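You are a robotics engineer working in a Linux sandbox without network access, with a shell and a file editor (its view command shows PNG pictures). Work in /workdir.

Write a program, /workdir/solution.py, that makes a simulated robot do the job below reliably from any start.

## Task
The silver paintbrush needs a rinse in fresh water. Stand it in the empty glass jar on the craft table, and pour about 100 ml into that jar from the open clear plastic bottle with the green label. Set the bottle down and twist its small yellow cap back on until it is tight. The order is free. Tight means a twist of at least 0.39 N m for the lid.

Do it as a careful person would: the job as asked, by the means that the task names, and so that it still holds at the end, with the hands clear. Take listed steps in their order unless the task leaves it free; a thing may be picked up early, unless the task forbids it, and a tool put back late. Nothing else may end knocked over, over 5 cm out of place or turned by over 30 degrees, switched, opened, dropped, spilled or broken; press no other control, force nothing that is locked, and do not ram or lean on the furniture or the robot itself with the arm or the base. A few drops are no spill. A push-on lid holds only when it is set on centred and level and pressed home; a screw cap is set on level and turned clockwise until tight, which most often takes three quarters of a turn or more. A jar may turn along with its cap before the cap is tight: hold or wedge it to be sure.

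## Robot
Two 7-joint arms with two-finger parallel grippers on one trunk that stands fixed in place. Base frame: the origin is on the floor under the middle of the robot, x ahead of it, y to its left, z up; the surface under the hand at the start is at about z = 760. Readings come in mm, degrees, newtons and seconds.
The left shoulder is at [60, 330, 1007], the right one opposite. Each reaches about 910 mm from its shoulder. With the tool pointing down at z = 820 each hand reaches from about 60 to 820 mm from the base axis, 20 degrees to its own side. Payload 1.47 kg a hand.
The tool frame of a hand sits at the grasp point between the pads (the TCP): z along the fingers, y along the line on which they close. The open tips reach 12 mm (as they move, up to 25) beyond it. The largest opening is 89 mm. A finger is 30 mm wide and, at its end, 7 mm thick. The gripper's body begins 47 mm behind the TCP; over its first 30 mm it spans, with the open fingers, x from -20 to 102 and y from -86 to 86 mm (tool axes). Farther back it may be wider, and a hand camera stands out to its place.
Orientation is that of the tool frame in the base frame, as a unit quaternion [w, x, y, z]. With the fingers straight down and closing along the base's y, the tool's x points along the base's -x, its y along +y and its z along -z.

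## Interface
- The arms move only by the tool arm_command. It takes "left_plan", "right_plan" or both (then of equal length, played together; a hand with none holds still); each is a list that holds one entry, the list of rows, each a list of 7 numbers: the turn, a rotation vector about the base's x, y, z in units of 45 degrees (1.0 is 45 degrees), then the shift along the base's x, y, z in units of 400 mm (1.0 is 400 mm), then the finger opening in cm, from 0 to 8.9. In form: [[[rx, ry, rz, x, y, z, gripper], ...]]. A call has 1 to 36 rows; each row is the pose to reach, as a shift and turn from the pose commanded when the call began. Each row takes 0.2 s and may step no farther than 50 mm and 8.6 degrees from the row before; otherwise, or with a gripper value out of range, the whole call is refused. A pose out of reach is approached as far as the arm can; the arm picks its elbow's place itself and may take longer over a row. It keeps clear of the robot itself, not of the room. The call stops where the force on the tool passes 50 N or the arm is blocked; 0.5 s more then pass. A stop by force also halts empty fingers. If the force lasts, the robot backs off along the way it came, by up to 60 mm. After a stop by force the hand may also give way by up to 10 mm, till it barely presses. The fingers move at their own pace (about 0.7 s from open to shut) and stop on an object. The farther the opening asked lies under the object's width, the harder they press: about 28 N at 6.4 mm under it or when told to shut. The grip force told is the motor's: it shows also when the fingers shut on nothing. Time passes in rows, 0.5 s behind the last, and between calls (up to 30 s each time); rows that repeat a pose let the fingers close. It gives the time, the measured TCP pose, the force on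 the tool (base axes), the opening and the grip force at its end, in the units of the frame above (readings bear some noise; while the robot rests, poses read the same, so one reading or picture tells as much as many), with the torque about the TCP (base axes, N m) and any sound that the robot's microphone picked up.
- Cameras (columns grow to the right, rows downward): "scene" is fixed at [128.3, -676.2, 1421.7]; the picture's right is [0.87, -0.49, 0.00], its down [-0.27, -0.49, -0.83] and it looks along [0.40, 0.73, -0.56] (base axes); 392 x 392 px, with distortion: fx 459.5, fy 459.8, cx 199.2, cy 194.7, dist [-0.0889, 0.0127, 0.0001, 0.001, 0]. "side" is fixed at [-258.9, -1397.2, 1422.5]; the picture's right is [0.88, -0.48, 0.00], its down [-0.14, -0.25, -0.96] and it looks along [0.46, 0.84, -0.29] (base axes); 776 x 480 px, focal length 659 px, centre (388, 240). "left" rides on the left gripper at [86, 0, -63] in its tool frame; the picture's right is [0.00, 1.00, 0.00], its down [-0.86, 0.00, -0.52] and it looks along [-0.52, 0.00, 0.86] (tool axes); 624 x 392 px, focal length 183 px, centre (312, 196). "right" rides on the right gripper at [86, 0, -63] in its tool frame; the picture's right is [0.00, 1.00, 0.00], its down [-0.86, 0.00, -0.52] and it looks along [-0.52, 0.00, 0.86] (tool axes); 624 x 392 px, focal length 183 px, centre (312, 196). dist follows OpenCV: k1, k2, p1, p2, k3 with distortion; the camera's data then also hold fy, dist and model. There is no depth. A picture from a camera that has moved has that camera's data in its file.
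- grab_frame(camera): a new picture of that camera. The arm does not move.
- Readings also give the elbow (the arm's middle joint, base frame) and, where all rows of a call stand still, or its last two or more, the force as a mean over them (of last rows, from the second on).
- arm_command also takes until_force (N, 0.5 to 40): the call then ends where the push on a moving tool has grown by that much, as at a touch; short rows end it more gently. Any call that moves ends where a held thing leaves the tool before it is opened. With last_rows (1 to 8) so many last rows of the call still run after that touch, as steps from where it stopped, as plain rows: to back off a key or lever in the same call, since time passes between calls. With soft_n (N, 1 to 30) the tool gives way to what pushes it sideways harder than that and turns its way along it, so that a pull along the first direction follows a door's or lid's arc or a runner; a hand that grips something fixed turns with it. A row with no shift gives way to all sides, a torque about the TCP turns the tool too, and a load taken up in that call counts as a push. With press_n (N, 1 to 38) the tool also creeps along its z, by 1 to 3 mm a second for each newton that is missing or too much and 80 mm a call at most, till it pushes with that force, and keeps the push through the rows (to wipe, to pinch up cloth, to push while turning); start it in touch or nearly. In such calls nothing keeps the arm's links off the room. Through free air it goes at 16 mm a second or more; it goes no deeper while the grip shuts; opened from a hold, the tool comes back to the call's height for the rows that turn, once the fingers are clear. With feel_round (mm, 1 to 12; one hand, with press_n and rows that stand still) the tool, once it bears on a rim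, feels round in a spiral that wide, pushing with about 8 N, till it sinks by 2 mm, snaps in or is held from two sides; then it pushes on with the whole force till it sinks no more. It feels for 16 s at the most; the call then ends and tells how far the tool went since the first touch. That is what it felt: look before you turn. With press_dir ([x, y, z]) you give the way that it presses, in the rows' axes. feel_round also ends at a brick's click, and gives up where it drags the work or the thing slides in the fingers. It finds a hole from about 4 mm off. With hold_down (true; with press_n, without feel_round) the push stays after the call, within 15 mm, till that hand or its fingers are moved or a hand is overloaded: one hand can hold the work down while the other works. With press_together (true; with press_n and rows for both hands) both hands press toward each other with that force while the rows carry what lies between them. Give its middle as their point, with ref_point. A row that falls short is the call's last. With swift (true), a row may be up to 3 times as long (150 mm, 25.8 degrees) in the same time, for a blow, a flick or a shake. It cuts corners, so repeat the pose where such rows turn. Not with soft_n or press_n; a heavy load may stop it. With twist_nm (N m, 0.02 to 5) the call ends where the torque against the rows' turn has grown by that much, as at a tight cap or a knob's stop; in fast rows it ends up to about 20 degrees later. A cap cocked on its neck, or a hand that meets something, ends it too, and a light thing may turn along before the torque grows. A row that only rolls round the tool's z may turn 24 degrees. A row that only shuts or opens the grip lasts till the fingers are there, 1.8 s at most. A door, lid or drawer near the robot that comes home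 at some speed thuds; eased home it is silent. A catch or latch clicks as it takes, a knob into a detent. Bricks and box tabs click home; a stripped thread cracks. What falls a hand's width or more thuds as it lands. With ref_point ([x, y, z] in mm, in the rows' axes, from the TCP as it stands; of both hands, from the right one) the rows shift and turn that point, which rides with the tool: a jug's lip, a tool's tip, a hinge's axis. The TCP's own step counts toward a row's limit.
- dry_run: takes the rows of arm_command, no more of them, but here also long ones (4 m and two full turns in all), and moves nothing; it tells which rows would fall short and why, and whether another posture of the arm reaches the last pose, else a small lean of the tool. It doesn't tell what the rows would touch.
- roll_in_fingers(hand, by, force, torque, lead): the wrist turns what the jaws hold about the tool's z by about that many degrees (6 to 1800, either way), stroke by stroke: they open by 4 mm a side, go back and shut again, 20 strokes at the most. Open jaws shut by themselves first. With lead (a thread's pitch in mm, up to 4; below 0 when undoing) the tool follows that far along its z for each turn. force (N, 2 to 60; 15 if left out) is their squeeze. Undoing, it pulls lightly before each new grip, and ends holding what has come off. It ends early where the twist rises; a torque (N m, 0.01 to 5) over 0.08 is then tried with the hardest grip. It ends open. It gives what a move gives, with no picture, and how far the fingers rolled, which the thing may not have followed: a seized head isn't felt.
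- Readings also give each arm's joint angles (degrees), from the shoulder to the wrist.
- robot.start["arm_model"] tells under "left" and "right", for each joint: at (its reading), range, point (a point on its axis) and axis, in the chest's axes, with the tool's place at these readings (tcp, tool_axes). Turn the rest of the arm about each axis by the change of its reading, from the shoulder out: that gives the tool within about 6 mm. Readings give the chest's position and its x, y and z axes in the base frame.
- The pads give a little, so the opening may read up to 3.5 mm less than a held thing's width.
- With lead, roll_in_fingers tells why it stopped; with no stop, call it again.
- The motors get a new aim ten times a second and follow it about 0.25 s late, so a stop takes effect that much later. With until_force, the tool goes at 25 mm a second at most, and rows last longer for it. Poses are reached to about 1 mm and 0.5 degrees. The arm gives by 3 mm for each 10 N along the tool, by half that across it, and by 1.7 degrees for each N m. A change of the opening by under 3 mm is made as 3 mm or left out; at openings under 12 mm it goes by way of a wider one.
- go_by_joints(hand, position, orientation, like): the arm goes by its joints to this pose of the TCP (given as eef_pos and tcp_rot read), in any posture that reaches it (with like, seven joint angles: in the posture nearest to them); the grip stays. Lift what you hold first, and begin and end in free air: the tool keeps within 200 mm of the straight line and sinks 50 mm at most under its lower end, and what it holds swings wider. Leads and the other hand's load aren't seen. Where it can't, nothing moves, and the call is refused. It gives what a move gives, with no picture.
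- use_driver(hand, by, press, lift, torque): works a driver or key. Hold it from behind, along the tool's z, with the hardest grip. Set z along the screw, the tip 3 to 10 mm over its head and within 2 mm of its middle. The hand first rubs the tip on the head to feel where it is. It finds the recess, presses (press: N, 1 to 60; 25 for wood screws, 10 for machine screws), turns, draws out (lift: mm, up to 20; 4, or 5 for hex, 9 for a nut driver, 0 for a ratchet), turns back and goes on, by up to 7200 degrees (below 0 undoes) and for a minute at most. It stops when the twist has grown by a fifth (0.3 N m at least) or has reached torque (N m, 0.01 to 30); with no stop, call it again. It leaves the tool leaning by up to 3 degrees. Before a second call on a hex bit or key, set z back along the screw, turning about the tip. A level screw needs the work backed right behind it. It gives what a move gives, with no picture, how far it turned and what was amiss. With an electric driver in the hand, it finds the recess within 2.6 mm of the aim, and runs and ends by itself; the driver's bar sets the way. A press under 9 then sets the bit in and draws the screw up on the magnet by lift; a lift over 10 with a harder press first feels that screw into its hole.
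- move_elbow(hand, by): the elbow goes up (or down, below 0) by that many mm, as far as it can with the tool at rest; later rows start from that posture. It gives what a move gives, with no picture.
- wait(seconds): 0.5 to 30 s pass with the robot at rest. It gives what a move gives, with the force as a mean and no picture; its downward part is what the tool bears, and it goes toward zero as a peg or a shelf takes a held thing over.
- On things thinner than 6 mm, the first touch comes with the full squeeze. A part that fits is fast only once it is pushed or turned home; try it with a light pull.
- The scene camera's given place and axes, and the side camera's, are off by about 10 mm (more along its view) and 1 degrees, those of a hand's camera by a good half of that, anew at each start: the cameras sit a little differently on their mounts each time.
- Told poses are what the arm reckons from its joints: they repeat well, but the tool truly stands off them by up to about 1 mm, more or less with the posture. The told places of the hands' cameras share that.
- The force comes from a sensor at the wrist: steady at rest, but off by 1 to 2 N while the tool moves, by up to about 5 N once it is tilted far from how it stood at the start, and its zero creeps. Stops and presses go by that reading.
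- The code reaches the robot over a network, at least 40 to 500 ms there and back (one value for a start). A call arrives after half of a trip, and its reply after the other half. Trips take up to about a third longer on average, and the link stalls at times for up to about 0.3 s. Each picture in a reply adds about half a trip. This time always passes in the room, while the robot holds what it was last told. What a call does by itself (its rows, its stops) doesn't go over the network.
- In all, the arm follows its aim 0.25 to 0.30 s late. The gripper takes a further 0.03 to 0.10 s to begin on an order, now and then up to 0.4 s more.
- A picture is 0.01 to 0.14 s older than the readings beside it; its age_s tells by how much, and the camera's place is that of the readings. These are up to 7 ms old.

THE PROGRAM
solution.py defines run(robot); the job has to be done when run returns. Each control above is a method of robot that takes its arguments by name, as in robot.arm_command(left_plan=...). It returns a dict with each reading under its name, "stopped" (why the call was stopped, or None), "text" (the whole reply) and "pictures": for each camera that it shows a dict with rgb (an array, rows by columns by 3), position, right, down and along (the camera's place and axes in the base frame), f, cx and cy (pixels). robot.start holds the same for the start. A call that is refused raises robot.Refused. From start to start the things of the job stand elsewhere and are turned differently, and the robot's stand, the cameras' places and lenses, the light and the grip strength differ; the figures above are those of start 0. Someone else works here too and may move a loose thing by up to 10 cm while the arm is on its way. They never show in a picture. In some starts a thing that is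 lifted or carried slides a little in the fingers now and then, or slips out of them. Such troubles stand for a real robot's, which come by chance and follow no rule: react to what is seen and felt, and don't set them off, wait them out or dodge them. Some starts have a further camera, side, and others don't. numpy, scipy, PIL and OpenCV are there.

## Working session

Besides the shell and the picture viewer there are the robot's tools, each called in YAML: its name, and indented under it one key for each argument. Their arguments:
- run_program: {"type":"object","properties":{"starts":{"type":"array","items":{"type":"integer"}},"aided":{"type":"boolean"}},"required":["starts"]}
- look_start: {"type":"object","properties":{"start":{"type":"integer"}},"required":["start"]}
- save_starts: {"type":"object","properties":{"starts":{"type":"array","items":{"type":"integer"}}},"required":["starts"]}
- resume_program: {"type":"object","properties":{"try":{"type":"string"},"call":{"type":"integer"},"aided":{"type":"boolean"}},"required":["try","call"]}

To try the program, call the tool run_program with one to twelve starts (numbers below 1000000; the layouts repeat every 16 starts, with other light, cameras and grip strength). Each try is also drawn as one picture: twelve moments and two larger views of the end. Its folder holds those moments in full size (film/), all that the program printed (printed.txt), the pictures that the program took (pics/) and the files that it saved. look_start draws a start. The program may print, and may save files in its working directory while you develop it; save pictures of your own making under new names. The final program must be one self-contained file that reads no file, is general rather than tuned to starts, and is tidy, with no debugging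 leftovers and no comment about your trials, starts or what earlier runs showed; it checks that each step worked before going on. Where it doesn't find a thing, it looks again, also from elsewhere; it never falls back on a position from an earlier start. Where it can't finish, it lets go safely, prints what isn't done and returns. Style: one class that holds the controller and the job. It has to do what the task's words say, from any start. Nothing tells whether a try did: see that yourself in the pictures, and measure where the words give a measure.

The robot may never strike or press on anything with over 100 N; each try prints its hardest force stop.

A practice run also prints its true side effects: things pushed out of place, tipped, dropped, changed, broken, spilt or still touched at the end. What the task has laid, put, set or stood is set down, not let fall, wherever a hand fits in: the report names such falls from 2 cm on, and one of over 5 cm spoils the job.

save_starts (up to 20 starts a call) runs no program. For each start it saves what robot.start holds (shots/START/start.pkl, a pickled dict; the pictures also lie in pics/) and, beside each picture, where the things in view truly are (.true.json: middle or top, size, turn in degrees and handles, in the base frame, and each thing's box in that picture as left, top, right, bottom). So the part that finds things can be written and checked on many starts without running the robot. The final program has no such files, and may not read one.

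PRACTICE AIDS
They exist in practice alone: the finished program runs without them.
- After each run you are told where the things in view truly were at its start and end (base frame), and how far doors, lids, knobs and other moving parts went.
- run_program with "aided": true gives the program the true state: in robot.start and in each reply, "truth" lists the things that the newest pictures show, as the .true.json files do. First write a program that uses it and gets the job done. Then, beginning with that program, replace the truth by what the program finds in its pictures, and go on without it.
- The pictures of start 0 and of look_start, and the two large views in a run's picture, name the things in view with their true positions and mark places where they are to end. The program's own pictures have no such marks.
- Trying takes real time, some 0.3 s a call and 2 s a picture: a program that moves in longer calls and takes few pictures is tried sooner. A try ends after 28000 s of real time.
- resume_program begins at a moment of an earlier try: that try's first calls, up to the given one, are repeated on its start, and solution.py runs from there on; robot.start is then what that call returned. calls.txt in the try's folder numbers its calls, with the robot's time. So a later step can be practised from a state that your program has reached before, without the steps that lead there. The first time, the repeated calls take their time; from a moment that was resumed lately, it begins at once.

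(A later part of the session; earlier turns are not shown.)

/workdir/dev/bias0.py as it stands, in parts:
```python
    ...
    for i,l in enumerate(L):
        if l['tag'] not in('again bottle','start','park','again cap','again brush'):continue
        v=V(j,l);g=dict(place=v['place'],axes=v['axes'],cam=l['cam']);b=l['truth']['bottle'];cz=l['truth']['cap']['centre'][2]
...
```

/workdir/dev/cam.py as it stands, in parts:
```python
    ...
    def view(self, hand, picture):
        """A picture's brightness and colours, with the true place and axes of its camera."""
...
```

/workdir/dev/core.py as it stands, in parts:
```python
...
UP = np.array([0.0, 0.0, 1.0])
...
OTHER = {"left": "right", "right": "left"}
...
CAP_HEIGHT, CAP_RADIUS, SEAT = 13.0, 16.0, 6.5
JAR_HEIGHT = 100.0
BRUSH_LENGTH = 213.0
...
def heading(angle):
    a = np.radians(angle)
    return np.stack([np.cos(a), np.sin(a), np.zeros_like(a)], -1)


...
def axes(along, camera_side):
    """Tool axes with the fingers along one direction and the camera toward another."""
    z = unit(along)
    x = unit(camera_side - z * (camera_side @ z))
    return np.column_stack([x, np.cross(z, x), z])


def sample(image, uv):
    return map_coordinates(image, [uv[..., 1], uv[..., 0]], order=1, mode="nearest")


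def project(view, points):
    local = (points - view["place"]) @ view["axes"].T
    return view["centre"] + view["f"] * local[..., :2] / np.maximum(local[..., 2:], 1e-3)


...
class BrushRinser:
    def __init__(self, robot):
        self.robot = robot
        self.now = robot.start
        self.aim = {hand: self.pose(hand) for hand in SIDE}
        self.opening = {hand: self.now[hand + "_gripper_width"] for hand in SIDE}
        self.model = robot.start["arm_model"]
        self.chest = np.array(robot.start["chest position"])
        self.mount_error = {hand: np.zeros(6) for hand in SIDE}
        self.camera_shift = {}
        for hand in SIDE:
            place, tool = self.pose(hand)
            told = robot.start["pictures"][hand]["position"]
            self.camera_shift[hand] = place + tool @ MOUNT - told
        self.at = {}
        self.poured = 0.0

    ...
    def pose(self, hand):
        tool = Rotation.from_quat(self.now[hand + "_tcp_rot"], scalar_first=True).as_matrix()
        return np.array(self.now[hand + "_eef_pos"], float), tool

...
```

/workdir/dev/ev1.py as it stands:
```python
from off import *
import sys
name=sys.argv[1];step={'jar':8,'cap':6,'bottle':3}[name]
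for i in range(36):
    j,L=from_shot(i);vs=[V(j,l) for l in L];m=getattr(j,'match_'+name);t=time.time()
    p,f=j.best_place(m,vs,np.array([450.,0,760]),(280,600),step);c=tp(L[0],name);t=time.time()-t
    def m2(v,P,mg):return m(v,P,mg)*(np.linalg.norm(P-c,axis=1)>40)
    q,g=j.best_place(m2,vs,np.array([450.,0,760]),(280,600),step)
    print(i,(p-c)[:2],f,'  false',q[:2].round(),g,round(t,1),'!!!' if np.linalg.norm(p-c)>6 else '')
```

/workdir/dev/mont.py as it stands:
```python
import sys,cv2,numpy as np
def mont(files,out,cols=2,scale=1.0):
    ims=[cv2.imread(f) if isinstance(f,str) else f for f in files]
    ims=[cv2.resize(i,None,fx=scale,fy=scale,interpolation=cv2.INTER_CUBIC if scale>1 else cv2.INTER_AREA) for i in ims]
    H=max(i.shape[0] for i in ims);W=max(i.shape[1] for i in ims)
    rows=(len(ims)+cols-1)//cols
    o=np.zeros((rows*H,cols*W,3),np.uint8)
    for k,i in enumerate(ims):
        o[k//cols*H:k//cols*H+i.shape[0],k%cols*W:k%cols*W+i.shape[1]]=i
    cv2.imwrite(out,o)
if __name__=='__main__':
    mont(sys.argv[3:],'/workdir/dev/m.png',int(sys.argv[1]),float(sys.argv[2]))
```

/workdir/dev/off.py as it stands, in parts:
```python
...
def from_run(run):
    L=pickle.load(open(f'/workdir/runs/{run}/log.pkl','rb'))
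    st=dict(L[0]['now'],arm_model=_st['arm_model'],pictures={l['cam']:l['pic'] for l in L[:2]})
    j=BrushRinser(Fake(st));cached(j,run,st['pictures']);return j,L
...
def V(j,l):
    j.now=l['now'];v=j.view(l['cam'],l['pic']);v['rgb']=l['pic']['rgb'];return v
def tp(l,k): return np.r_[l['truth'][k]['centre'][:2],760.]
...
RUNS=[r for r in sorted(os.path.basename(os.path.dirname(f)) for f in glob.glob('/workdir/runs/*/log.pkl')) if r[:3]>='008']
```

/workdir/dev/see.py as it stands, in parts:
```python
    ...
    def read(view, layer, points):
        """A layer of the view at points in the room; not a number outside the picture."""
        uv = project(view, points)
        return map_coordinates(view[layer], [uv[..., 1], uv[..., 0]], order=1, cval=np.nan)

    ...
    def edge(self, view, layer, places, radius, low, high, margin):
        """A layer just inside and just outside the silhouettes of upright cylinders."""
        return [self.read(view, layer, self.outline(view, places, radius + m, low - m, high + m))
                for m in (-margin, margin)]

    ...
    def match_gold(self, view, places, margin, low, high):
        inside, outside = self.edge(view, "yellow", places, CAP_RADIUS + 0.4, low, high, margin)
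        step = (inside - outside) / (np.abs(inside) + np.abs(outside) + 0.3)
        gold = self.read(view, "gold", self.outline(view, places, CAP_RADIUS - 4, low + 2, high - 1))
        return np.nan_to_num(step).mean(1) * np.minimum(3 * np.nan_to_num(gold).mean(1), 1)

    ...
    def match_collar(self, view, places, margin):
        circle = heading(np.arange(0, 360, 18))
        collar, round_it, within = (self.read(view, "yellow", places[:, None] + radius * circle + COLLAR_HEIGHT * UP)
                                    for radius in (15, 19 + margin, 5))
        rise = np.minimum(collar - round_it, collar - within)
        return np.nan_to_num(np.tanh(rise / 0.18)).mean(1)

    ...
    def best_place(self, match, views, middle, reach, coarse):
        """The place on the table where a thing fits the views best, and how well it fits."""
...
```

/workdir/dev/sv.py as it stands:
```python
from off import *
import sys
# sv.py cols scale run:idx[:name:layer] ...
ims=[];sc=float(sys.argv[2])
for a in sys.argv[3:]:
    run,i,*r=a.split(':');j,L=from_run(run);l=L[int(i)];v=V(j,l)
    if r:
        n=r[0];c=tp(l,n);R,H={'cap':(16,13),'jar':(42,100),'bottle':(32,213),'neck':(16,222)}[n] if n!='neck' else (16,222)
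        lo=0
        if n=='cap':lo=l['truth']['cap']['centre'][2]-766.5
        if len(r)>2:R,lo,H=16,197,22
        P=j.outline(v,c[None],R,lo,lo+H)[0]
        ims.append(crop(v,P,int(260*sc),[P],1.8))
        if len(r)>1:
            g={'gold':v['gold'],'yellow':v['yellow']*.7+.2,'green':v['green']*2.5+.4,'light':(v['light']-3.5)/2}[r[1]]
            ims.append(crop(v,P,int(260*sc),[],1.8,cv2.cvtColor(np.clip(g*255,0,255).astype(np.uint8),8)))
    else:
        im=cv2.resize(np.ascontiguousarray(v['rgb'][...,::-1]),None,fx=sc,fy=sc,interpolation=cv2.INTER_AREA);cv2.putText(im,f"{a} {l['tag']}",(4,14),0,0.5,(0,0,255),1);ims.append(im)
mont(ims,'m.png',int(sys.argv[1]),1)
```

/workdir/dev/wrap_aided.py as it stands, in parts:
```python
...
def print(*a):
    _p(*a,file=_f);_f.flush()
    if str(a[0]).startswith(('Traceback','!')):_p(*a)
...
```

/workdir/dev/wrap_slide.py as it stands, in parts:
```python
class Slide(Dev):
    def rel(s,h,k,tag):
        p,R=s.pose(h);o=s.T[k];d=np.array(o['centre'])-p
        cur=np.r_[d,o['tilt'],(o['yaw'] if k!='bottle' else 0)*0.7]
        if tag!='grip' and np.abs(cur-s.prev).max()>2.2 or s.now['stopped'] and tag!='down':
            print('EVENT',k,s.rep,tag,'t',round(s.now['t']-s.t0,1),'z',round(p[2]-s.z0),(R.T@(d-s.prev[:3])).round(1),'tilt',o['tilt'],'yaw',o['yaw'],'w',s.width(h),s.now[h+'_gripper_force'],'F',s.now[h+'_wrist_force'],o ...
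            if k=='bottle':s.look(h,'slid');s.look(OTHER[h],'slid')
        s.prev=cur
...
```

View /workdir/dev/m.png

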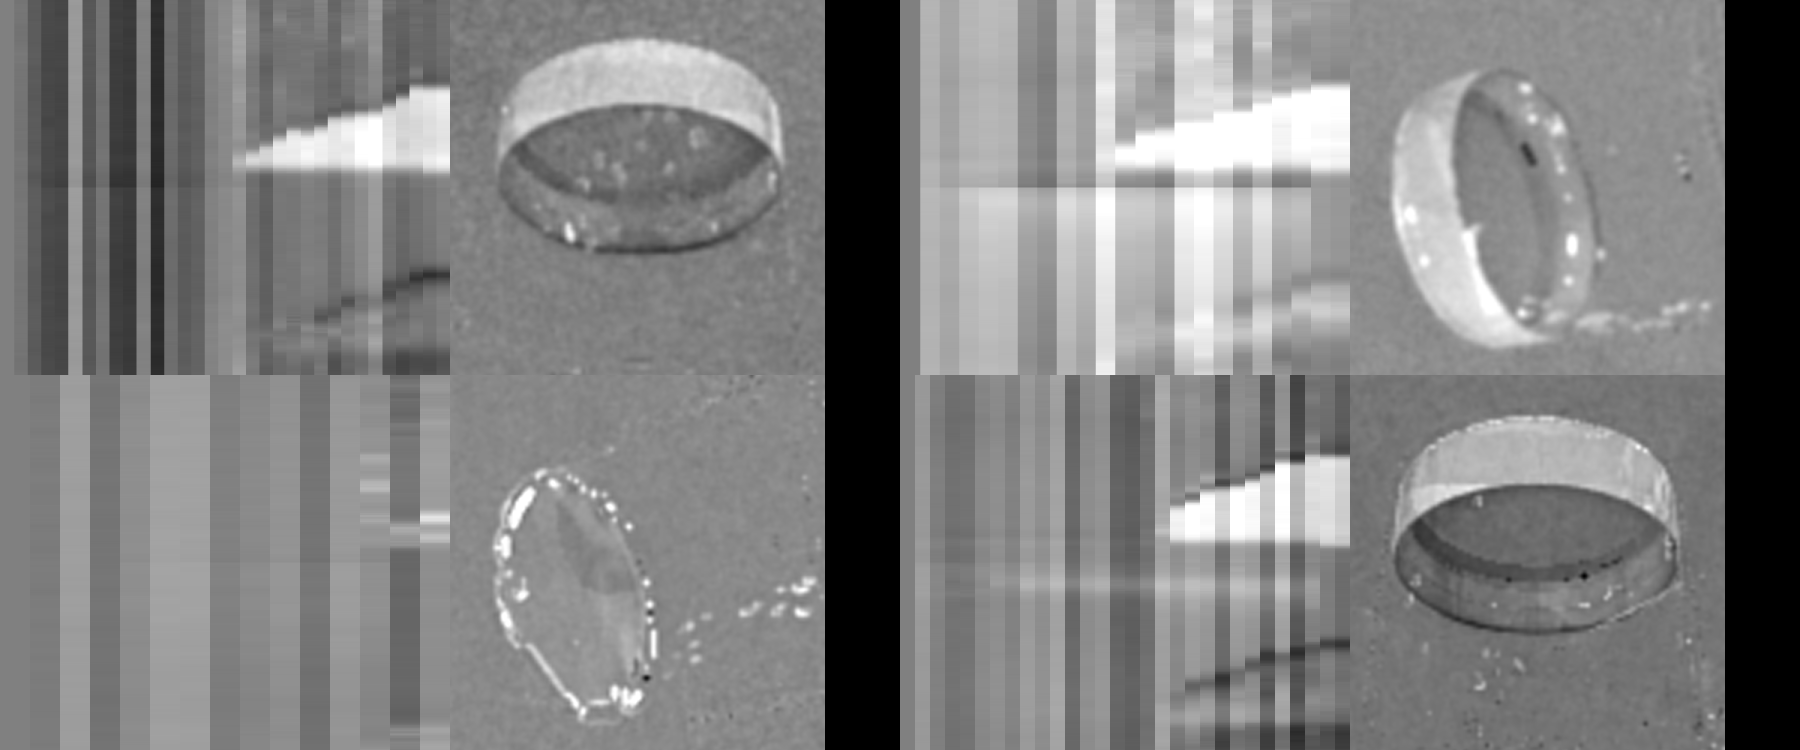

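```bash
cd /workdir/dev; cat >> see.py <<'EOF'

    def water_added(self, view, before):
        """The ml that came into the jar between two views from one place, or 0 if none shows.

        Water lights up the near wall, from the former level to the present one.
        """
        change = view["light"] - before["light"]
        toward = view["place"] - self.at["jar"]
        arc = heading(np.degrees(np.arctan2(toward[1], toward[0])) + np.arange(-50, 51, 2))
        heights = np.arange(-4, 60, 0.25)
        wall = self.at["jar"] + JAR_RADIUS * arc + heights[:, None, None] * UP
        shade = np.median(sample(gaussian_filter(change, 0.5), project(view, wall)), 1)
        rises = gaussian_filter(shade, 4, order=1) * 12
        low = np.argmax(rises - (np.abs(heights - JAR_FLOOR - self.poured / ML_PER_MM) > 4))
        band = np.cumsum(shade[low:] - shade[low]) / np.arange(1, len(shade) - low + 1)
        high = low + np.argmax(np.minimum(-rises[low:], 1e9) * (band > -0.01))
        return ML_PER_MM * (heights[high] - heights[low]) if min(rises[low], -rises[high]) > 0.06 else 0.0
EOF
sed -i 's/^JAR_HEIGHT = 100.0/JAR_HEIGHT, JAR_RADIUS, JAR_FLOOR = 100.0, 39.5, 4.3\nML_PER_MM = 5.0/' core.py
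cat > lv4.py <<'EOF'
from off import *
import sys
for run in sys.argv[1:]:
    j,L=from_run(run);I=[i for i,l in enumerate(L) if l['tag'].startswith('level')];e=V(j,L[I[0]])
    j.at['jar'],f=j.best_place(j.match_jar,[e],tp(L[I[0]],'jar'),30,8);print(run,j.at['jar']-tp(L[I[0]],'jar'),f);h=OTHER[L[I[0]]['cam']];F0=L[I[0]]['now'][h+'_wrist_force'][2]
    for k in I:
        v=V(j,L[k]);p,f=j.best_place(j.match_jar,[v],j.at['jar'],12,4)
        print(f"{L[k]['tag'][6:10]}:{j.water_added(v,e):.0f}/{(L[k]['now'][h+'_wrist_force'][2]-F0)*102:.0f}",f"({np.linalg.norm(p-j.at['jar']):.0f},{f[0]:.1f})",end=' ')
    print()
EOF
python lv4.py 012_start0 012_start5 012_start9 012_start12
```

```text
012_start0 [ 2.4  -0.53  0.  ] [0.79]
56.0:0/0 (0,0.8) 59.0:0/20 (0,0.8) 62.0:0/20 (0,0.8) 65.0:0/41 (1,0.8) 68.0:0/31 (1,0.8) 71.0:0/10 (0,0.8) 74.0:0/-20 (1,0.8) 75.5:0/41 (1,0.8) 77.0:0/0 (1,0.8) 78.5:0/-31 (0,0.8) 80.0:0/-31 (1,0.7) 81.5:0/41 (1,0.8) 83.0:0/20 (1,0.8) 84.5:0/0 (1,0.8) 86.0:0/0 (1,0.8) 87.5:0/0 (1,0.7) 89.0:0/10 (0,0.7) 90.5:0/-10 (1,0.7) 91.2:21/0 (1,0.7) 91.2:29/10 (1,0.7) 91.9:38/41 (1,0.7) 91.9:48/51 (3,0.7) 91.9:44/61 (1,0.7) 91.9:50/71 (2,0.7) 92.6:64/51 (1,0.7) 92.6:65/61 (3,0.7) 92.6:68/61 (4,0.7) 93.3:68/51 (0,0.7) 94.0:76/92 (2,0.7) 94.0:89/102 (1,0.7) 94.0:100/112 (1,0.7) afte:104/92 (2,0.7) afte:104/102 (1,0.7) 
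012_start5 [-0.93 -2.8   0.  ] [0.67]
56.0:0/0 (0,0.7) 59.0:0/-20 (1,0.7) 62.0:0/0 (0,0.8) 65.0:0/20 (0,0.8) 68.0:0/10 (0,0.7) 71.0:0/0 (1,0.7) 74.0:0/-20 (1,0.7) 75.5:0/-20 (0,0.7) 77.0:0/-10 (1,0.7) 78.5:0/0 (0,0.7) 80.0:0/-10 (0,0.7) 81.5:28/20 (0,0.7) 81.5:41/20 (0,0.7) 81.5:49/10 (0,0.7) 81.5:51/20 (0,0.7) 81.5:51/10 (1,0.7) 82.2:64/41 (1,0.7) 82.9:69/82 (0,0.7) 83.6:74/20 (0,0.7) 84.3:90/51 (0,0.7) 84.3:95/71 (0,0.7) afte:106/122 (1,0.6) afte:106/122 (0,0.6) 
012_start9 [-2.    0.27  0.  ] [0.78]
56.0:0/0 (0,0.8) 59.0:0/20 (0,0.8) 62.0:0/10 (0,0.8) 65.0:0/20 (1,0.8) 68.0:0/31 (0,0.8) 71.0:0/10 (0,0.8) 74.0:0/20 (0,0.8) 75.5:0/20 (1,0.8) 77.0:0/20 (0,0.8) 78.5:0/31 (0,0.8) 80.0:0/31 (0,0.8) 81.5:0/20 (1,0.8) 83.0:0/41 (0,0.8) afte:34/10 (1,0.8) afte:44/41 (1,0.7) 
012_start12 [ 0.93 -2.13  0.  ] [0.67]
56.0:0/0 (0,0.7) 59.0:0/20 (0,0.8) 62.0:0/-20 (0,0.7) 65.0:0/-10 (0,0.8) 68.0:0/-10 (0,0.7) 71.0:0/10 (1,0.7) 74.0:0/-10 (1,0.8) 75.5:0/-41 (0,0.7) 77.0:0/-41 (1,0.8) 78.5:0/-51 (0,0.7) 80.0:0/-31 (0,0.8) 81.5:0/-41 (0,0.8) 83.0:0/-31 (0,0.8) 84.5:0/-10 (0,0.8) 86.0:0/-20 (0,0.7) 87.5:0/-20 (1,0.7) 89.0:0/-20 (1,0.7) 90.5:0/-20 (0,0.7) 92.0:41/41 (0,0.7) 92.0:49/41 (0,0.7) 92.0:60/71 (0,0.7) 92.0:65/71 (1,0.7) 92.7:66/61 (0,0.7) 93.4:75/51 (1,0.7) 93.4:82/51 (1,0.7) 93.4:96/51 (0,0.7) 93.4:96/51 (1,0.7) 94.1:104/71 (0,0.7) afte:109/92 (1,0.6) afte:110/92 (1,0.7) 
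```

```bash
cd /workdir/dev; python - <<'EOF'
s=open('see.py').read()
a=s.index('        band = np.cumsum(shade')
s=s[:a]+'''        darkest = np.minimum.accumulate(shade[low + 6:])[:-6]
        falls = np.minimum(-rises[low + 12:], 2 * (darkest - shade[low - 6]))
        depth = heights[low + 12 + falls.argmax()] - heights[low]
        return ML_PER_MM * depth - (0 if self.poured else 5) if min(rises[low], falls.max()) > 0.06 else 0.0
'''
s=s.replace("heights = np.arange(-4, 60, 0.25)","heights = np.arange(-4, 60, 0.25)")
open('see.py','w').write(s)
EOF
python lv4.py 012_start0 012_start5 012_start9 012_start12 | sed 's/([^)]*)//g; s/[0-9.]*:0\/[-0-9]* *//g'; grep -h -i "poured\|ml" ../runs/012_start9/printed.txt | head -3
```

```text
012_start0 [ 2.4  -0.53  0.  ] [0.79]
91.2:16/0  91.2:24/10  91.9:32/41  91.9:42/51  91.9:39/61  91.9:45/71  92.6:59/51  92.6:60/61  92.6:62/61  93.3:62/51  94.0:71/92  94.0:84/102  94.0:95/112  afte:99/92  afte:99/102  
012_start5 [-0.93 -2.8   0.  ] [0.67]
81.5:22/20  81.5:36/20  81.5:44/10  81.5:46/20  81.5:46/10  82.2:59/41  82.9:64/82  83.6:69/20  84.3:85/51  84.3:90/71  afte:101/122  afte:101/122  
012_start9 [-2.    0.27  0.  ] [0.78]
afte:29/10  afte:35/41  
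012_start12 [ 0.93 -2.13  0.  ] [0.67]
92.0:36/41  92.0:44/41  92.0:55/71  92.0:60/71  92.7:61/61  93.4:70/51  93.4:78/51  93.4:91/51  93.4:91/51  94.1:99/71  afte:104/92  afte:105/92  
```

```bash
cd /workdir/dev; cat > sit.py <<'EOF'
from off import *
R=[]
for run in RUNS:
    j,L=from_run(run)
    for i,l in enumerate(L):
        h=l['cam'];n=l['now']
        if 55<n[h+'_gripper_width']<65 and n[h+'_gripper_force']>5 and l['tag'] not in('again bottle',):
            j.now=n;p,T=j.pose(h);d=T.T@(np.array(l['truth']['bottle']['centre'])-p);v=V(j,l)
            top=v['gold'][:130,250:375]
            R.append((d[0],run,i,l['tag'],(v['yellow'][:130,270:355]>.35).sum(),(top>.3).sum(),cv2.resize(l['pic']['rgb'][:260,150:474,::-1],None,fx=.5,fy=.5)))
R.sort(key=lambda r:r[0]);print(len(R))
print([(round(r[0]),int(r[4]),int(r[5])) for r in R[:40]],max(r[4] for r in R[40:]),max(r[5] for r in R[40:]),R[-1][0])
ims=[]
for r in R[:14:2]+R[14:60:8]+R[-1:]:
    cv2.putText(r[-1],f"{r[0]:.0f} {r[1][:3]}_{r[1][9:]}:{r[2]}",(2,120),0,0.4,(0,255,255),1);ims.append(r[-1])
mont(ims,'m.png',7,1)
EOF
python sit.py; grep -h "left the" ../runs/0{09,10,11,12}*/out.txt | cut -c1-150 | head -30
```

```text
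77
[(-41, 1, 17), (-35, 219, 332), (-35, 0, 0), (-34, 1, 1), (-9, 925, 1200), (-9, 2295, 3456), (-7, 766, 1057), (-7, 1230, 2100), (-7, 2615, 3695), (-6, 1526, 2586), (-5, 1790, 2552), (-5, 3260, 4928), (-4, 3295, 4241), (-4, 851, 1364), (9, 3205, 4256), (12, 663, 884), (12, 0, 0), (12, 0, 0), (12, 0, 2), (15, 1, 1), (15, 0, 0), (15, 0, 0), (16, 495, 611), (16, 696, 819), (17, 0, 0), (17, 49, 64), (17, 30, 36), (17, 495, 709), (17, 0, 0), (17, 2, 3), (18, 0, 0), (18, 393, 497), (18, 398, 510), (19, 366, 517), (19, 0, 0), (19, 0, 0), (20, 0, 4), (20, 21, 27), (20, 0, 0), (20, 0, 0)] 501 706 24.96316007850409
203 arm l 284.1 [399.8, 119.9, 1023.4] F [0.1, -0.1, -0.1] w 0.0 stopped in row 1 (left hand): the held thing left the tool; the commanded pose is now
201 arm l 284.0 [400.1, 169.8, 876.6] F [0.2, 0.3, -0.1] w 0.0 stopped in row 2 (left hand): the held thing left the tool; the commanded pose is now t
196 arm l 270.0 [308.5, 140.4, 1027.0] F [-0.5, 0.3, -0.2] w 0.0 stopped in row 3 (left hand): the held thing left the tool; the commanded pose is now
214 arm l 295.2 [307.8, 144.4, 966.8] F [0.2, 0.1, -0.4] w 0.0 stopped in row 2 (left hand): the held thing left the tool; the commanded pose is now t
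130 arm l 206.8 [398.7, 122.0, 1027.0] F [0.1, -0.4, -0.6] w 0.0 stopped in row 3 (left hand): the held thing left the tool; the commanded pose is now
152 arm l 239.1 [333.2, 178.6, 1027.0] F [0.2, -0.2, 0.2] w 0.0 stopped in row 3 (left hand): the held thing left the tool; the commanded pose is now 
174 arm l 273.0 [299.9, 247.3, 1026.9] F [0.0, -0.5, 0.2] w 0.0 stopped in row 3 (left hand): the held thing left the tool; the commanded pose is now 
124 arm l 203.9 [350.2, 169.4, 847.4] F [0.0, -0.1, 0.1] w 5.1 stopped in row 2 (left hand): the held thing left the tool; the commanded pose is now t
147 arm l 239.9 [290.7, 227.2, 1026.8] F [0.2, 0.1, 0.1] w 0.0 stopped in row 3 (left hand): the held thing left the tool; the commanded pose is now t
167 arm l 271.2 [335.6, 297.8, 1000.9] F [0.1, 0.1, 0.2] w 0.0 stopped in row 1 (left hand): the held thing left the tool; the commanded pose is now t
15 arm r 31.3 [499.6, -58.4, 946.2] F [0.1, 0.1, -4.0] w 48.0 stopped in row 7 (right hand): the held thing left the tool; the commanded pose is now t
RuntimeError: the right hand was stopped: stopped in row 7 (right hand): the held thing left the tool; the commanded pose is now the measured one
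```

View /workdir/dev/m.png

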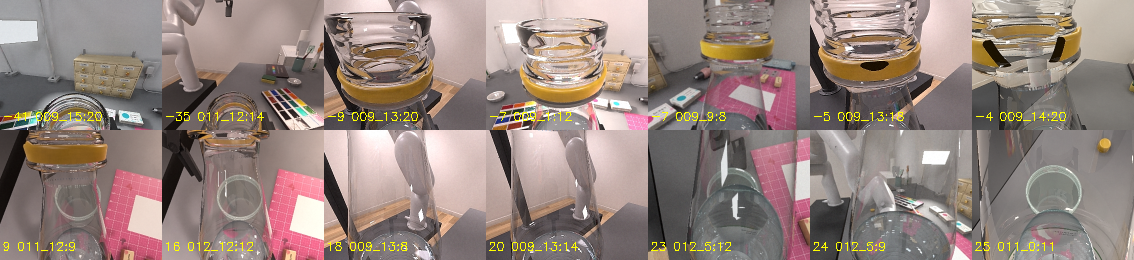

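```bash
cd /workdir/dev; cat > sit2.py <<'EOF'
from off import *
R=[]
for run in RUNS:
    j,L=from_run(run)
    for i,l in enumerate(L):
        h=l['cam'];n=l['now']
        if 55<n[h+'_gripper_width']<65 and n[h+'_gripper_force']>5 and l['tag'] not in('again bottle',):
            j.now=n;p,T=j.pose(h);d=T.T@(np.array(l['truth']['bottle']['centre'])-p);v=V(j,l)
            B=axes(np.array([-0.12,0,1.])*[-1,1,1],np.array([1.,0,0]));F=T@np.array([[0.12,0,0.993],[0,-1,0],[0.993,0,-0.12]]).T
            w=dict(v,place=F.T@(v['place']-p),axes=v['axes']@F)
            G=np.array(list(product(np.arange(-19,10,2.),np.arange(-10,11,2.),-82-np.arange(14,90,1.5))))
            f=j.match_gold(w,G,1.5,196,200.5);g=j.match_collar(w,G,1.5)
            i1,o1=j.edge(w,'gold',G,15.7,196,200.5,1.5);k=np.nan_to_num(i1-o1)[:,:10].mean(1);k2=np.nan_to_num(i1-o1).mean(1)
            R.append((24-d[0],f.max(),-82-G[f.argmax(),2],g.max(),-82-G[g.argmax(),2],k2.max(),-82-G[k2.argmax(),2]))
R=np.array(sorted(R)[::-1]);print(R[:20]);print(R[20:].max(0))
EOF
python sit2.py
```

```text
[[64.79  0.16 84.5   0.49 84.5   0.27 87.5 ]
 [59.22  0.22 80.    0.57 66.5   0.36 68.  ]
 [58.78  0.1  69.5   0.5  72.5   0.24 72.5 ]
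 [58.16  0.34 57.5   0.82 57.5   0.54 59.  ]
 [33.44  0.4  36.5   0.53 29.    0.59 36.5 ]
 [33.43  0.55 32.    0.37 30.5   0.7  35.  ]
 [31.42  0.41 38.    0.47 33.5   0.65 36.5 ]
 [31.25  0.54 32.    0.54 30.5   0.7  32.  ]
 [30.91  0.58 33.5   0.33 30.5   0.81 35.  ]
 [29.72  0.53 29.    0.5  29.    0.7  29.  ]
 [28.8   0.48 32.    0.45 27.5   0.67 30.5 ]
 [28.53  0.63 29.    0.27 44.    0.84 29.  ]
 [27.97  0.45 26.    0.44 30.5   0.56 26.  ]
 [27.79  0.48 29.    0.58 26.    0.67 29.  ]
 [15.4   0.54 14.    0.18 20.    0.83 14.  ]
 [12.42  0.08 14.    0.32 41.    0.09 14.  ]
 [12.39  0.01 38.    0.17 83.    0.08 56.  ]
 [11.64  0.   87.5   0.28 44.    0.03 77.  ]
 [11.63  0.04 39.5   0.18 89.    0.1  44.  ]
 [ 9.26  0.03 39.5   0.24 89.    0.11 48.5 ]]
[ 8.54  0.1  83.    0.35 89.    0.27 89.  ]
```

```bash
cd /workdir/dev; cat > sit3.py <<'EOF'
from off import *
R=[]
for run in RUNS:
    j,L=from_run(run)
    for i,l in enumerate(L):
        h=l['cam'];n=l['now']
        if 35<n[h+'_gripper_width']<65 and n[h+'_gripper_force']>5 and l['truth']['bottle']['centre'][2]>880:
            j.now=n;p,T=j.pose(h);d=T.T@(np.array(l['truth']['bottle']['centre'])-p)
            R.append((round(24-d[0]),run[:3]+run[9:],i,n[h+'_gripper_width'],d[1:].round(),l['truth']['bottle']['tilt'],n[h+'_moment'],n[h+'_wrist_force'][2]))
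R.sort(key=lambda r:-r[0])
for r in R[:24]+R[30::8]:print(*r)
EOF
python sit3.py; grep -B6 -A3 "INHAND \[-3[45]" ../runs/011_start12/out.txt | cut -c1-170 | head -30
```

```text
65 00915 20 58.5 [-1. -8.] 7 [-0.04, 0.21, -0.03] -2.3
59 01112 14 58.4 [ 0. -9.] 12 [-0.2, -0.17, -0.7] -1.5
33 00913 20 58.4 [  1. -10.] 6 [-0.01, 0.0, -0.02] -3.3
33 0129 15 59.7 [-1. -6.] 0 [0.02, 0.03, 0.02] -3.8
31 0091 12 58.3 [ 0. -9.] 7 [0.01, -0.08, -0.07] -4.5
15 01112 9 58.4 [-0. -9.] 40 [0.28, -0.19, -0.19] -2.7
12 0090 10 58.4 [ -0. -10.] 4 [-0.07, -0.11, 0.16] -2.7
12 00913 10 58.4 [-0. -9.] 4 [0.03, 0.04, 0.03] -3.5
12 00914 16 58.3 [ 0. -9.] 4 [0.12, 0.05, -0.12] -3.9
12 00915 26 58.5 [-0. -8.] 3 [-0.03, 0.13, -0.01] -2.7
9 00915 8 58.8 [-1. -9.] 3 [-0.05, 0.21, -0.07] -2.3
9 00915 24 58.5 [ 0. -8.] 2 [-0.04, 0.15, -0.07] -2.7
9 00916 14 58.5 [ 0. -8.] 3 [0.05, 0.03, 0.0] -2.8
8 0091 20 58.3 [-0. -9.] 2 [0.0, -0.08, -0.13] -4.5
8 01212 12 58.8 [-0. -9.] 42 [0.3, -0.16, -0.19] -2.9
7 0090 8 58.4 [-1. -8.] 2 [-0.02, -0.07, 0.1] -3.7
7 00914 10 58.3 [ 0. -9.] 3 [0.08, 0.03, -0.1] -3.5
7 00915 6 58.8 [-1. -8.] 2 [-0.02, 0.16, 0.03] -2.7
7 00915 12 58.5 [ 1. -8.] 2 [-0.05, 0.26, 0.04] -3.5
7 00915 14 58.5 [-0. -8.] 2 [-0.03, 0.17, 0.01] -2.6
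7 01212 9 58.8 [-1. -9.] 3 [-0.19, -0.17, -0.76] -1.4
6 00913 8 58.4 [ 0. -9.] 2 [0.07, 0.09, 0.05] -4.0
6 01112 22 58.4 [ 0. -8.] 43 [0.25, -0.19, -0.16] -3.2
6 01112 24 58.4 [ 0. -8.] 43 [0.25, -0.19, -0.16] -3.2
3 0090 14 58.4 [-0. -9.] 1 [-0.02, -0.08, 0.13] -3.7
1 0115 9 60.4 [-1. -7.] 45 [0.01, -0.13, -0.13] -3.9
0 0102 11 60.1 [ 0. -8.] 45 [0.01, 0.02, 0.02] -3.7
0 01117 6 58.8 [ 0. -8.] 0 [-0.05, -0.05, 0.07] -3.7
0 0125 6 60.4 [ 0. -7.] 0 [0.39, 0.19, -0.38] -6.5
34 arm r 60.5 [518.5, -59.4, 841.9] F [-4.2, -1.9, 1.9] w 88.8   
35 arm r 62.4 [518.7, -59.6, 841.9] F [-4.2, -2.0, 1.9] w 58.4   
36 arm r 64.8 [518.3, -59.1, 982.4] F [-3.9, -2.1, -1.5] w 58.4   
      T bottle [522.0, -72.0, 949.0] yaw 150.0 tilt 12
   LOOK 14 right bottle in hand
   LOOK 15 left bottle in other hand
INHAND [-34.8   0.2  -9.3]
39 arm r 70.8 [519.1, -59.4, 901.8] F [-3.8, -2.1, -1.2] w 58.4 stopped in row 22 (right hand): the force on the tool changed by as much as was asked; the  
      T bottle [523.0, -72.0, 869.0] yaw 150.0 tilt 11
40 arm r 72.0 [519.2, -59.3, 902.1] F [-4.2, -2.2, 2.1] w 88.8   
```

```bash
cd /workdir/dev; cat > sit2.py <<'EOF'
from off import *
R=[]
for run in RUNS:
    j,L=from_run(run)
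    for i,l in enumerate(L):
        h=l['cam'];n=l['now']
        if 55<n[h+'_gripper_width']<65 and n[h+'_gripper_force']>5 and l['tag'] not in('again bottle',):
            j.now=n;p,T=j.pose(h);d=T.T@(np.array(l['truth']['bottle']['centre'])-p);v=V(j,l)
            F=T@np.array([[0.12,0,0.993],[0,-1,0],[0.993,0,-0.12]]).T
            G=np.array(list(product(np.arange(-23,14,2.),np.arange(-6,7,2.),116-np.arange(14,90,1.5))))[:,None]
            arc=heading(np.arange(90,271,12));out=[]
            for lay in('gold','yellow'):
                on,off,inn=(j.read(v,lay,p+(G+r*arc+z*UP)@F.T) for r,z in((15.5,0),(19,-5),(11,6)))
                f=np.nan_to_num(np.minimum(on-np.maximum(off,0),1)).mean(1);g=np.nan_to_num(np.minimum(on-np.maximum(np.maximum(off,inn),0),1)).mean(1)
                out+=[f.max(),116-G[f.argmax(),0,2],g.max()]
            R.append((24-d[0],*out))
R=np.array(sorted(R)[::-1]);print(R[:17]);print(R[15:].max(0))
EOF
python sit2.py
```

```text
[[64.79  0.47 72.5   0.47  0.39 72.5   0.38]
 [59.22  0.5  59.    0.46  0.44 59.    0.39]
 [58.78  0.44 78.5   0.44  0.39 78.5   0.37]
 [58.16  0.78 62.    0.78  0.71 62.    0.69]
 [33.44  0.85 38.    0.78  0.7  39.5   0.61]
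 [33.43  1.   33.5   0.99  1.   36.5   0.98]
 [31.42  0.86 36.5   0.85  0.76 36.5   0.68]
 [31.25  1.   35.    1.    0.99 36.5   0.98]
 [30.91  1.   32.    1.    1.   35.    0.99]
 [29.72  1.   32.    1.    0.98 33.5   0.97]
 [28.8   0.96 32.    0.93  0.9  36.5   0.88]
 [28.53  1.   29.    1.    1.   32.    1.  ]
 [27.97  0.74 29.    0.6   0.68 29.    0.56]
 [27.79  1.   33.5   0.98  0.9  35.    0.87]
 [15.4   1.   14.    1.    0.93 14.    0.93]
 [12.42  0.22 14.    0.02  0.24 14.    0.06]
 [12.39  0.08 36.5   0.08  0.08 54.5   0.07]]
[12.42  0.35 89.    0.28  0.29 87.5   0.18]
```

```bash
cd /workdir/dev; python - <<'EOF'
from off import *
for r in ('012_start5','012_start9','012_start12'):
    j,L=from_run(r);print(r,len(L),L[-1]['tag'],L[-1]['truth']['brush'],L[-1]['truth']['jar']['centre'])
EOF
python sv.py 3 0.65 012_start0:65 012_start0:68 012_start0:69 012_start5:-1 012_start9:-1 012_start12:-1
```

```text
012_start5 60 brush stands {'name': 'round paintbrush', 'centre': [351.0, -443.0, 852.0], 'size': [213.0, 11.0, 11.0], 'yaw': 79.0, 'tilt': 55, 'foot_top_z': [762.0, 942.0]} [357.0, -420.0, 810.0]
012_start9 66 brush stands {'name': 'round paintbrush', 'centre': [238.0, -147.0, 852.0], 'size': [213.0, 11.0, 11.0], 'yaw': 40.0, 'tilt': 55, 'foot_top_z': [762.0, 942.0]} [256.0, -132.0, 810.0]
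012_start12 67 brush stands {'name': 'round paintbrush', 'centre': [435.0, -345.0, 852.0], 'size': [213.0, 11.0, 11.0], 'yaw': 100.0, 'tilt': 55, 'foot_top_z': [762.0, 942.0]} [430.0, -323.0, 810.0]
```

View /workdir/dev/m.png

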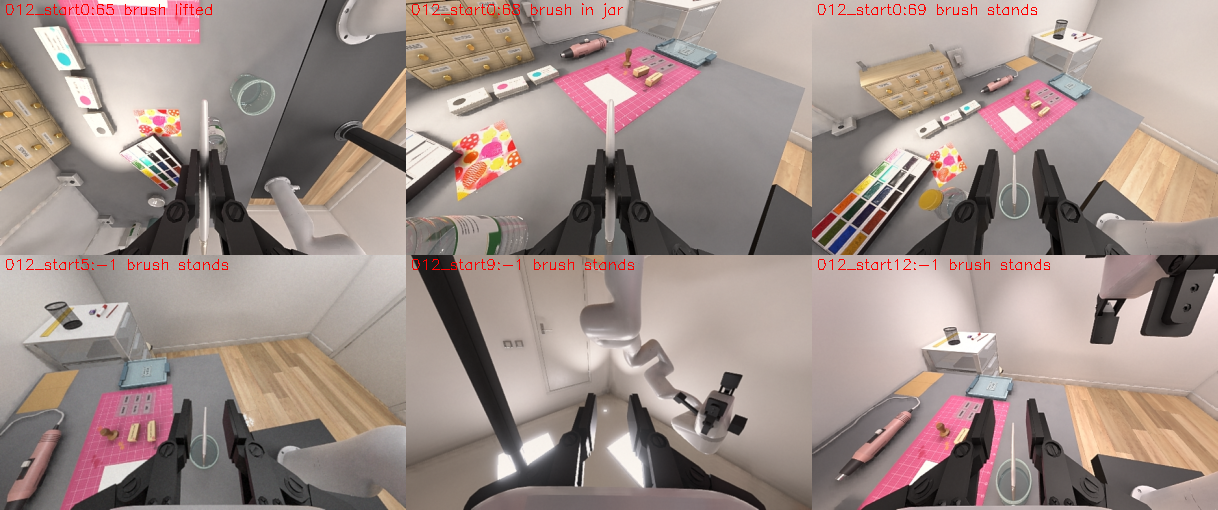

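```bash
cd /workdir; grep -h "rol " runs/01[2-4]*/out.txt | cut -c1-420 | head -5; grep -h "RES SEAT" runs/014*/out.txt | cut -c1-420 | head -3; python - <<'EOF'
import pickle
L=pickle.load(open('runs/012_start0/log.pkl','rb'))
print(L[61]['now'].keys())
EOF
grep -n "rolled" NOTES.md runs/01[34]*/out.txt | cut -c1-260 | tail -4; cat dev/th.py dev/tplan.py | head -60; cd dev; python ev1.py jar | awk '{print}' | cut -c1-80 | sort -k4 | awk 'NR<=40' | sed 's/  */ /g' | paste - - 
```

```text
149 rol r 211.8 [412.0, -35.2, 990.3] F [-0.2, -0.3, -0.4] w 47.6 the twist at the wrist rose to the torque asked for ['fingers rolled: 242.0', 'strokes: 4', 'stopped: the twist at the wrist rose to the torque asked for'] 
143 rol r 222.2 [514.0, -48.2, 990.5] F [-0.2, 0.3, 0.1] w 47.2 the twist at the wrist rose to the torque asked for ['fingers rolled: 212.0', 'strokes: 3', 'stopped: the twist at the wrist rose to the torque asked for'] 
129 rol r 205.3 [230.1, 77.2, 990.8] F [-0.1, 0.9, 0.0] w 47.1 the twist at the wrist rose to the torque asked for ['head pan, tilt: [-21.7, 58.8]', 'fingers rolled: 252.0', 'strokes: 3', 'stopped: the twist at the wrist rose to the torque asked for'] 
157 rol l 318.9 [554.6, -26.3, 991.3] F [0.0, 0.0, 0.3] w 47.7 the twist at the wrist rose to the torque asked for ['fingers rolled: 256.0', 'strokes: 4', 'stopped: the twist at the wrist rose to the torque asked for'] 
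65 rol r 165.6 [378.0, -11.2, 993.8] F [-0.3, 0.7, -0.1] w 37.9 the twist at the wrist rose to the torque asked for ['fingers rolled: 561.0', 'strokes: 8', 'stopped: the twist at the wrist rose to the torque asked for'] 
RES SEAT (0, 0) [ 0.2 -2.1 -6.6] [1.6, 4.9, 7.5] 174.3 None {}
RES SEAT (2, 0) [ -3.5  -4.4 -10.3] [2.8, 7.5, 6.9] 201.3 None {}
RES SEAT (-3, 0) [ -2.9  -3.6 -13.4] [-4.9, 2.7, 8.9] 228.6 None {}
dict_keys(['stopped', 't', 'left_eef_pos', 'left_tcp_rot', 'left_wrist_force', 'left_moment', 'left_gripper_width', 'left_gripper_force', 'left_joint angles', 'left_elbow', 'right_eef_pos', 'right_tcp_rot', 'right_wrist_force', 'right_moment', 'right_gripper_width', 'right_gripper_force', 'right_joint angles', 'right_elbow', "right joints allow a turn about the tool's z of", 'chest position', 'chest axes'])
runs/013_start4/out.txt:89:65 rol r 165.6 [378.0, -11.2, 993.8] F [-0.3, 0.7, -0.1] w 37.9 the twist at the wrist rose to the torque asked for ['fingers rolled: 561.0', 'strokes: 8', 'stopped: the twist at the wrist rose to the torque asked for'] 
runs/013_start5/out.txt:83:59 rol r 111.0 [231.1, 76.9, 994.9] F [-0.1, 0.5, -0.2] w 36.5 it turns too hard, or the strokes slip, at about 0.45 N m ['head pan, tilt: [-21.7, 58.8]', 'fingers rolled: 311.0', 'strokes: 4', 'stopped: it turns too hard, or the str
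from tplan import *
import sys
for i in range(int(sys.argv[1]),16,2):
    j=mk(i);hands=[h for h in SIDE if j.twist_plans(h)]
    C=sorted(j.cap_plans(j.at['bottle']+253*UP,hands),key=lambda p:p['cost']);h=C[0]['hand'];setq(j,h,C[0]['postures'][-1]);j.opening[h]=31
    P=j.hold_plans(OTHER[h])
    print(i,j.at['bottle'][:2],hands,'CAP',sh(lambda:C,'angle','lean'),'HOLD',sh(lambda:P),P and P[0]['approach'].args,end=' ')
    if P:setq(j,OTHER[h],P[0]['postures'][-1]);j.opening[OTHER[h]]=60;print('TW',sh(lambda:j.twist_plans(h)))
    else:print()
import sys,pickle,json,glob,time,numpy as np
from core import *
np.set_printoptions(precision=0,suppress=True,linewidth=200)
class Fake:
    def __init__(s,i): s.start=pickle.load(open(f'/workdir/shots/{i}/start.pkl','rb'))
def truth(i):
    T={}
    for f in glob.glob(f'/workdir/shots/{i}/pics/*.true.json'):
        for o in json.load(open(f))['things']:T[o['name']]=o
    return at_from(T)
def at_from(T):
    at={k:np.r_[T[n]['centre'][:2],760.] for k,n in (('jar','rinsing jar'),('bottle','water bottle'),('cap','lid')) if n in T}
    if 'round paintbrush' in T:
        b=T['round paintbrush'];t=np.radians(b['tilt']);d=heading(b['yaw'])*np.cos(t)+UP*np.sin(t)
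        at['brush']=(np.array(b['centre'])-106.5*d,d)
    return at
def setq(j,h,q): j.now=dict(j.now);j.now[h+'_joint angles']=np.degrees(q)
def mk(i):
    j=BrushRinser(Fake(i));j.at=truth(i)
    for h in SIDE:
        p=j.park_pose(h);pl=j.plan(h,[{'way':[p,p]}],89,[]);setq(j,h,pl[0]['postures'][0])
    return j
def sh(f,*keys):
    t=time.time();pl=f()
    if not pl:return 'NONE'
    p=min(pl,key=lambda p:p['cost']);return f"{p['hand'][0]} n={len(pl)} c={p['cost']:.1f} {[p[k] for k in keys]} w={p['worst']*[1,1,10]} {time.time()-t:.1f}s"
if __name__=='__main__':
    for i in range(16):
        j=mk(i)
        print(i,'POUR',sh(j.pour_plans,'angle'),'| CAP',sh(lambda:j.cap_plans(j.at['bottle']+238*UP),'angle','lean'),'| FLIP',sh(lambda:j.flip_plans(range(0,360,15),False),'angle'))
        print('    BRUSH',[sh(lambda:j.brush_plans(h),'angle') for h in SIDE])
16 [ 0. -0.8] [0.88 0.79] false [709. 612.] [0.35 0.56] 0.1 	14 [ 0.13 -0.13] [0.97 0.84] false [ 550. -370.] [0.18 0.42] 0.1 
11 [ 0.33 -0.53] [0.82 0.86] false [ 601. -312.] [0.25 0.38] 0.1 	27 [ 0.33 -0.53] [0.85 0.79] false [ 628. -590.] [0.43 0.17] 0.1 
26 [ 0.07 -0.93] [0.88 0.66] false [ 554. -278.] [0.21 0.46] 0.1 	19 [ 1.33 -1.13] [0.78 0.63] false [702. 614.] [0.49 0.49] 0.1 
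34 [ 0.13 -1.2 ] [0.88 0.99] false [321. 20.] [0.28 0.04] 0.1 	15 [ 0.47 -1.47] [0.77 0.85] false [ 555. -262.] [0.18 0.35] 0.1 
22 [-1.73 0.27] [0.59 0.79] false [702. 573.] [0.24 0.53] 0.1 	6 [0.27 1.07] [0.69 0.8 ] false [700. 601.] [0.35 0.48] 0.1 
35 [-0.53 -0.73] [0.71 0.59] false [ 553. -399.] [0.1 0.4] 0.1 	28 [-0.13 0.53] [0.72 0.6 ] false [ 584. -282.] [0.18 0.39] 0.1 
12 [-2.4 0.27] [0.75 0.72] false [ 619. -584.] [0.44 0.2 ] 0.1 	3 [-0.13 0.33] [0.76 0.62] false [ 557. -379.] [0.19 0.45] 0.1 
4 [-1.07 0.87] [0.79 0.88] false [347. 91.] [0.57 0.03] 0.1 	25 [0.73 0.53] [0.83 0.82] false [ 565. -266.] [0.23 0.4 ] 0.1 
8 [1.27 0.13] [0.85 0.81] false [ 572. -262.] [0.22 0.39] 0.1 	21 [-0.2 0.67] [0.85 0.82] false [701. 614.] [0.41 0.52] 0.1 
18 [-2.13 3.33] [0.87 0.71] false [223. 259.] [0.59 0.04] 0.1 	0 [-0.4 -0.8] [0.88 0.93] false [711. 614.] [0.32 0.53] 0.1 
10 [-0.73 -0.13] [0.89 0.71] false [ 555. -280.] [0.18 0.49] 0.1 	9 [-0.07 0.93] [0.89 0.79] false [ 554. -264.] [0.24 0.4 ] 0.1 
24 [-1.13 0.93] [0.89 0.88] false [614. -34.] [0.34 0.18] 0.1 	33 [-1. -0.33] [0.9 0.74] false [ 598. -325.] [0.13 0.43] 0.1 
20 [0.13 1.67] [0.9 0.75] false [ 603. -364.] [0.23 0.4 ] 0.1 	23 [-0.8 1.47] [0.91 0.75] false [ 604. -309.] [0.2 0.36] 0.1 
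5 [-1.4 -1.6] [0.91 0.84] false [705. 606.] [0.33 0.49] 0.1 	7 [-1.2 -1.2] [0.92 0.78] false [697. 191.] [0.24 0.42] 0.1 
17 [-2.2 0.07] [0.93 0.7 ] false [635. 116.] [0.18 0.48] 0.1 	32 [0.4 0.27] [0.93 0.84] false [703. 614.] [0.34 0.53] 0.1 
29 [-0.53 0.93] [0.95 0.69] false [695. 146.] [0.24 0.4 ] 0.1 	2 [-0.67 -0.13] [0.96 0.78] false [686. 4.] [0.07 0.46] 0.1 
1 [-0.6 -0.73] [0.96 0.84] false [714. 94.] [ 0.38 -0.07] 0.1 	13 [-0.8 0.13] [0.99 0.79] false [ 268. -228.] [-0.06 0.6 ] 0.1 
31 [-0.73 1.2 ] [0.72 0.79] false [ 554. -278.] [0.25 0.31] 0.1 	30 [-1.33 -1.2 ] [0.96 0.81] false [709. 614.] [0.39 0.49] 0.1 
```

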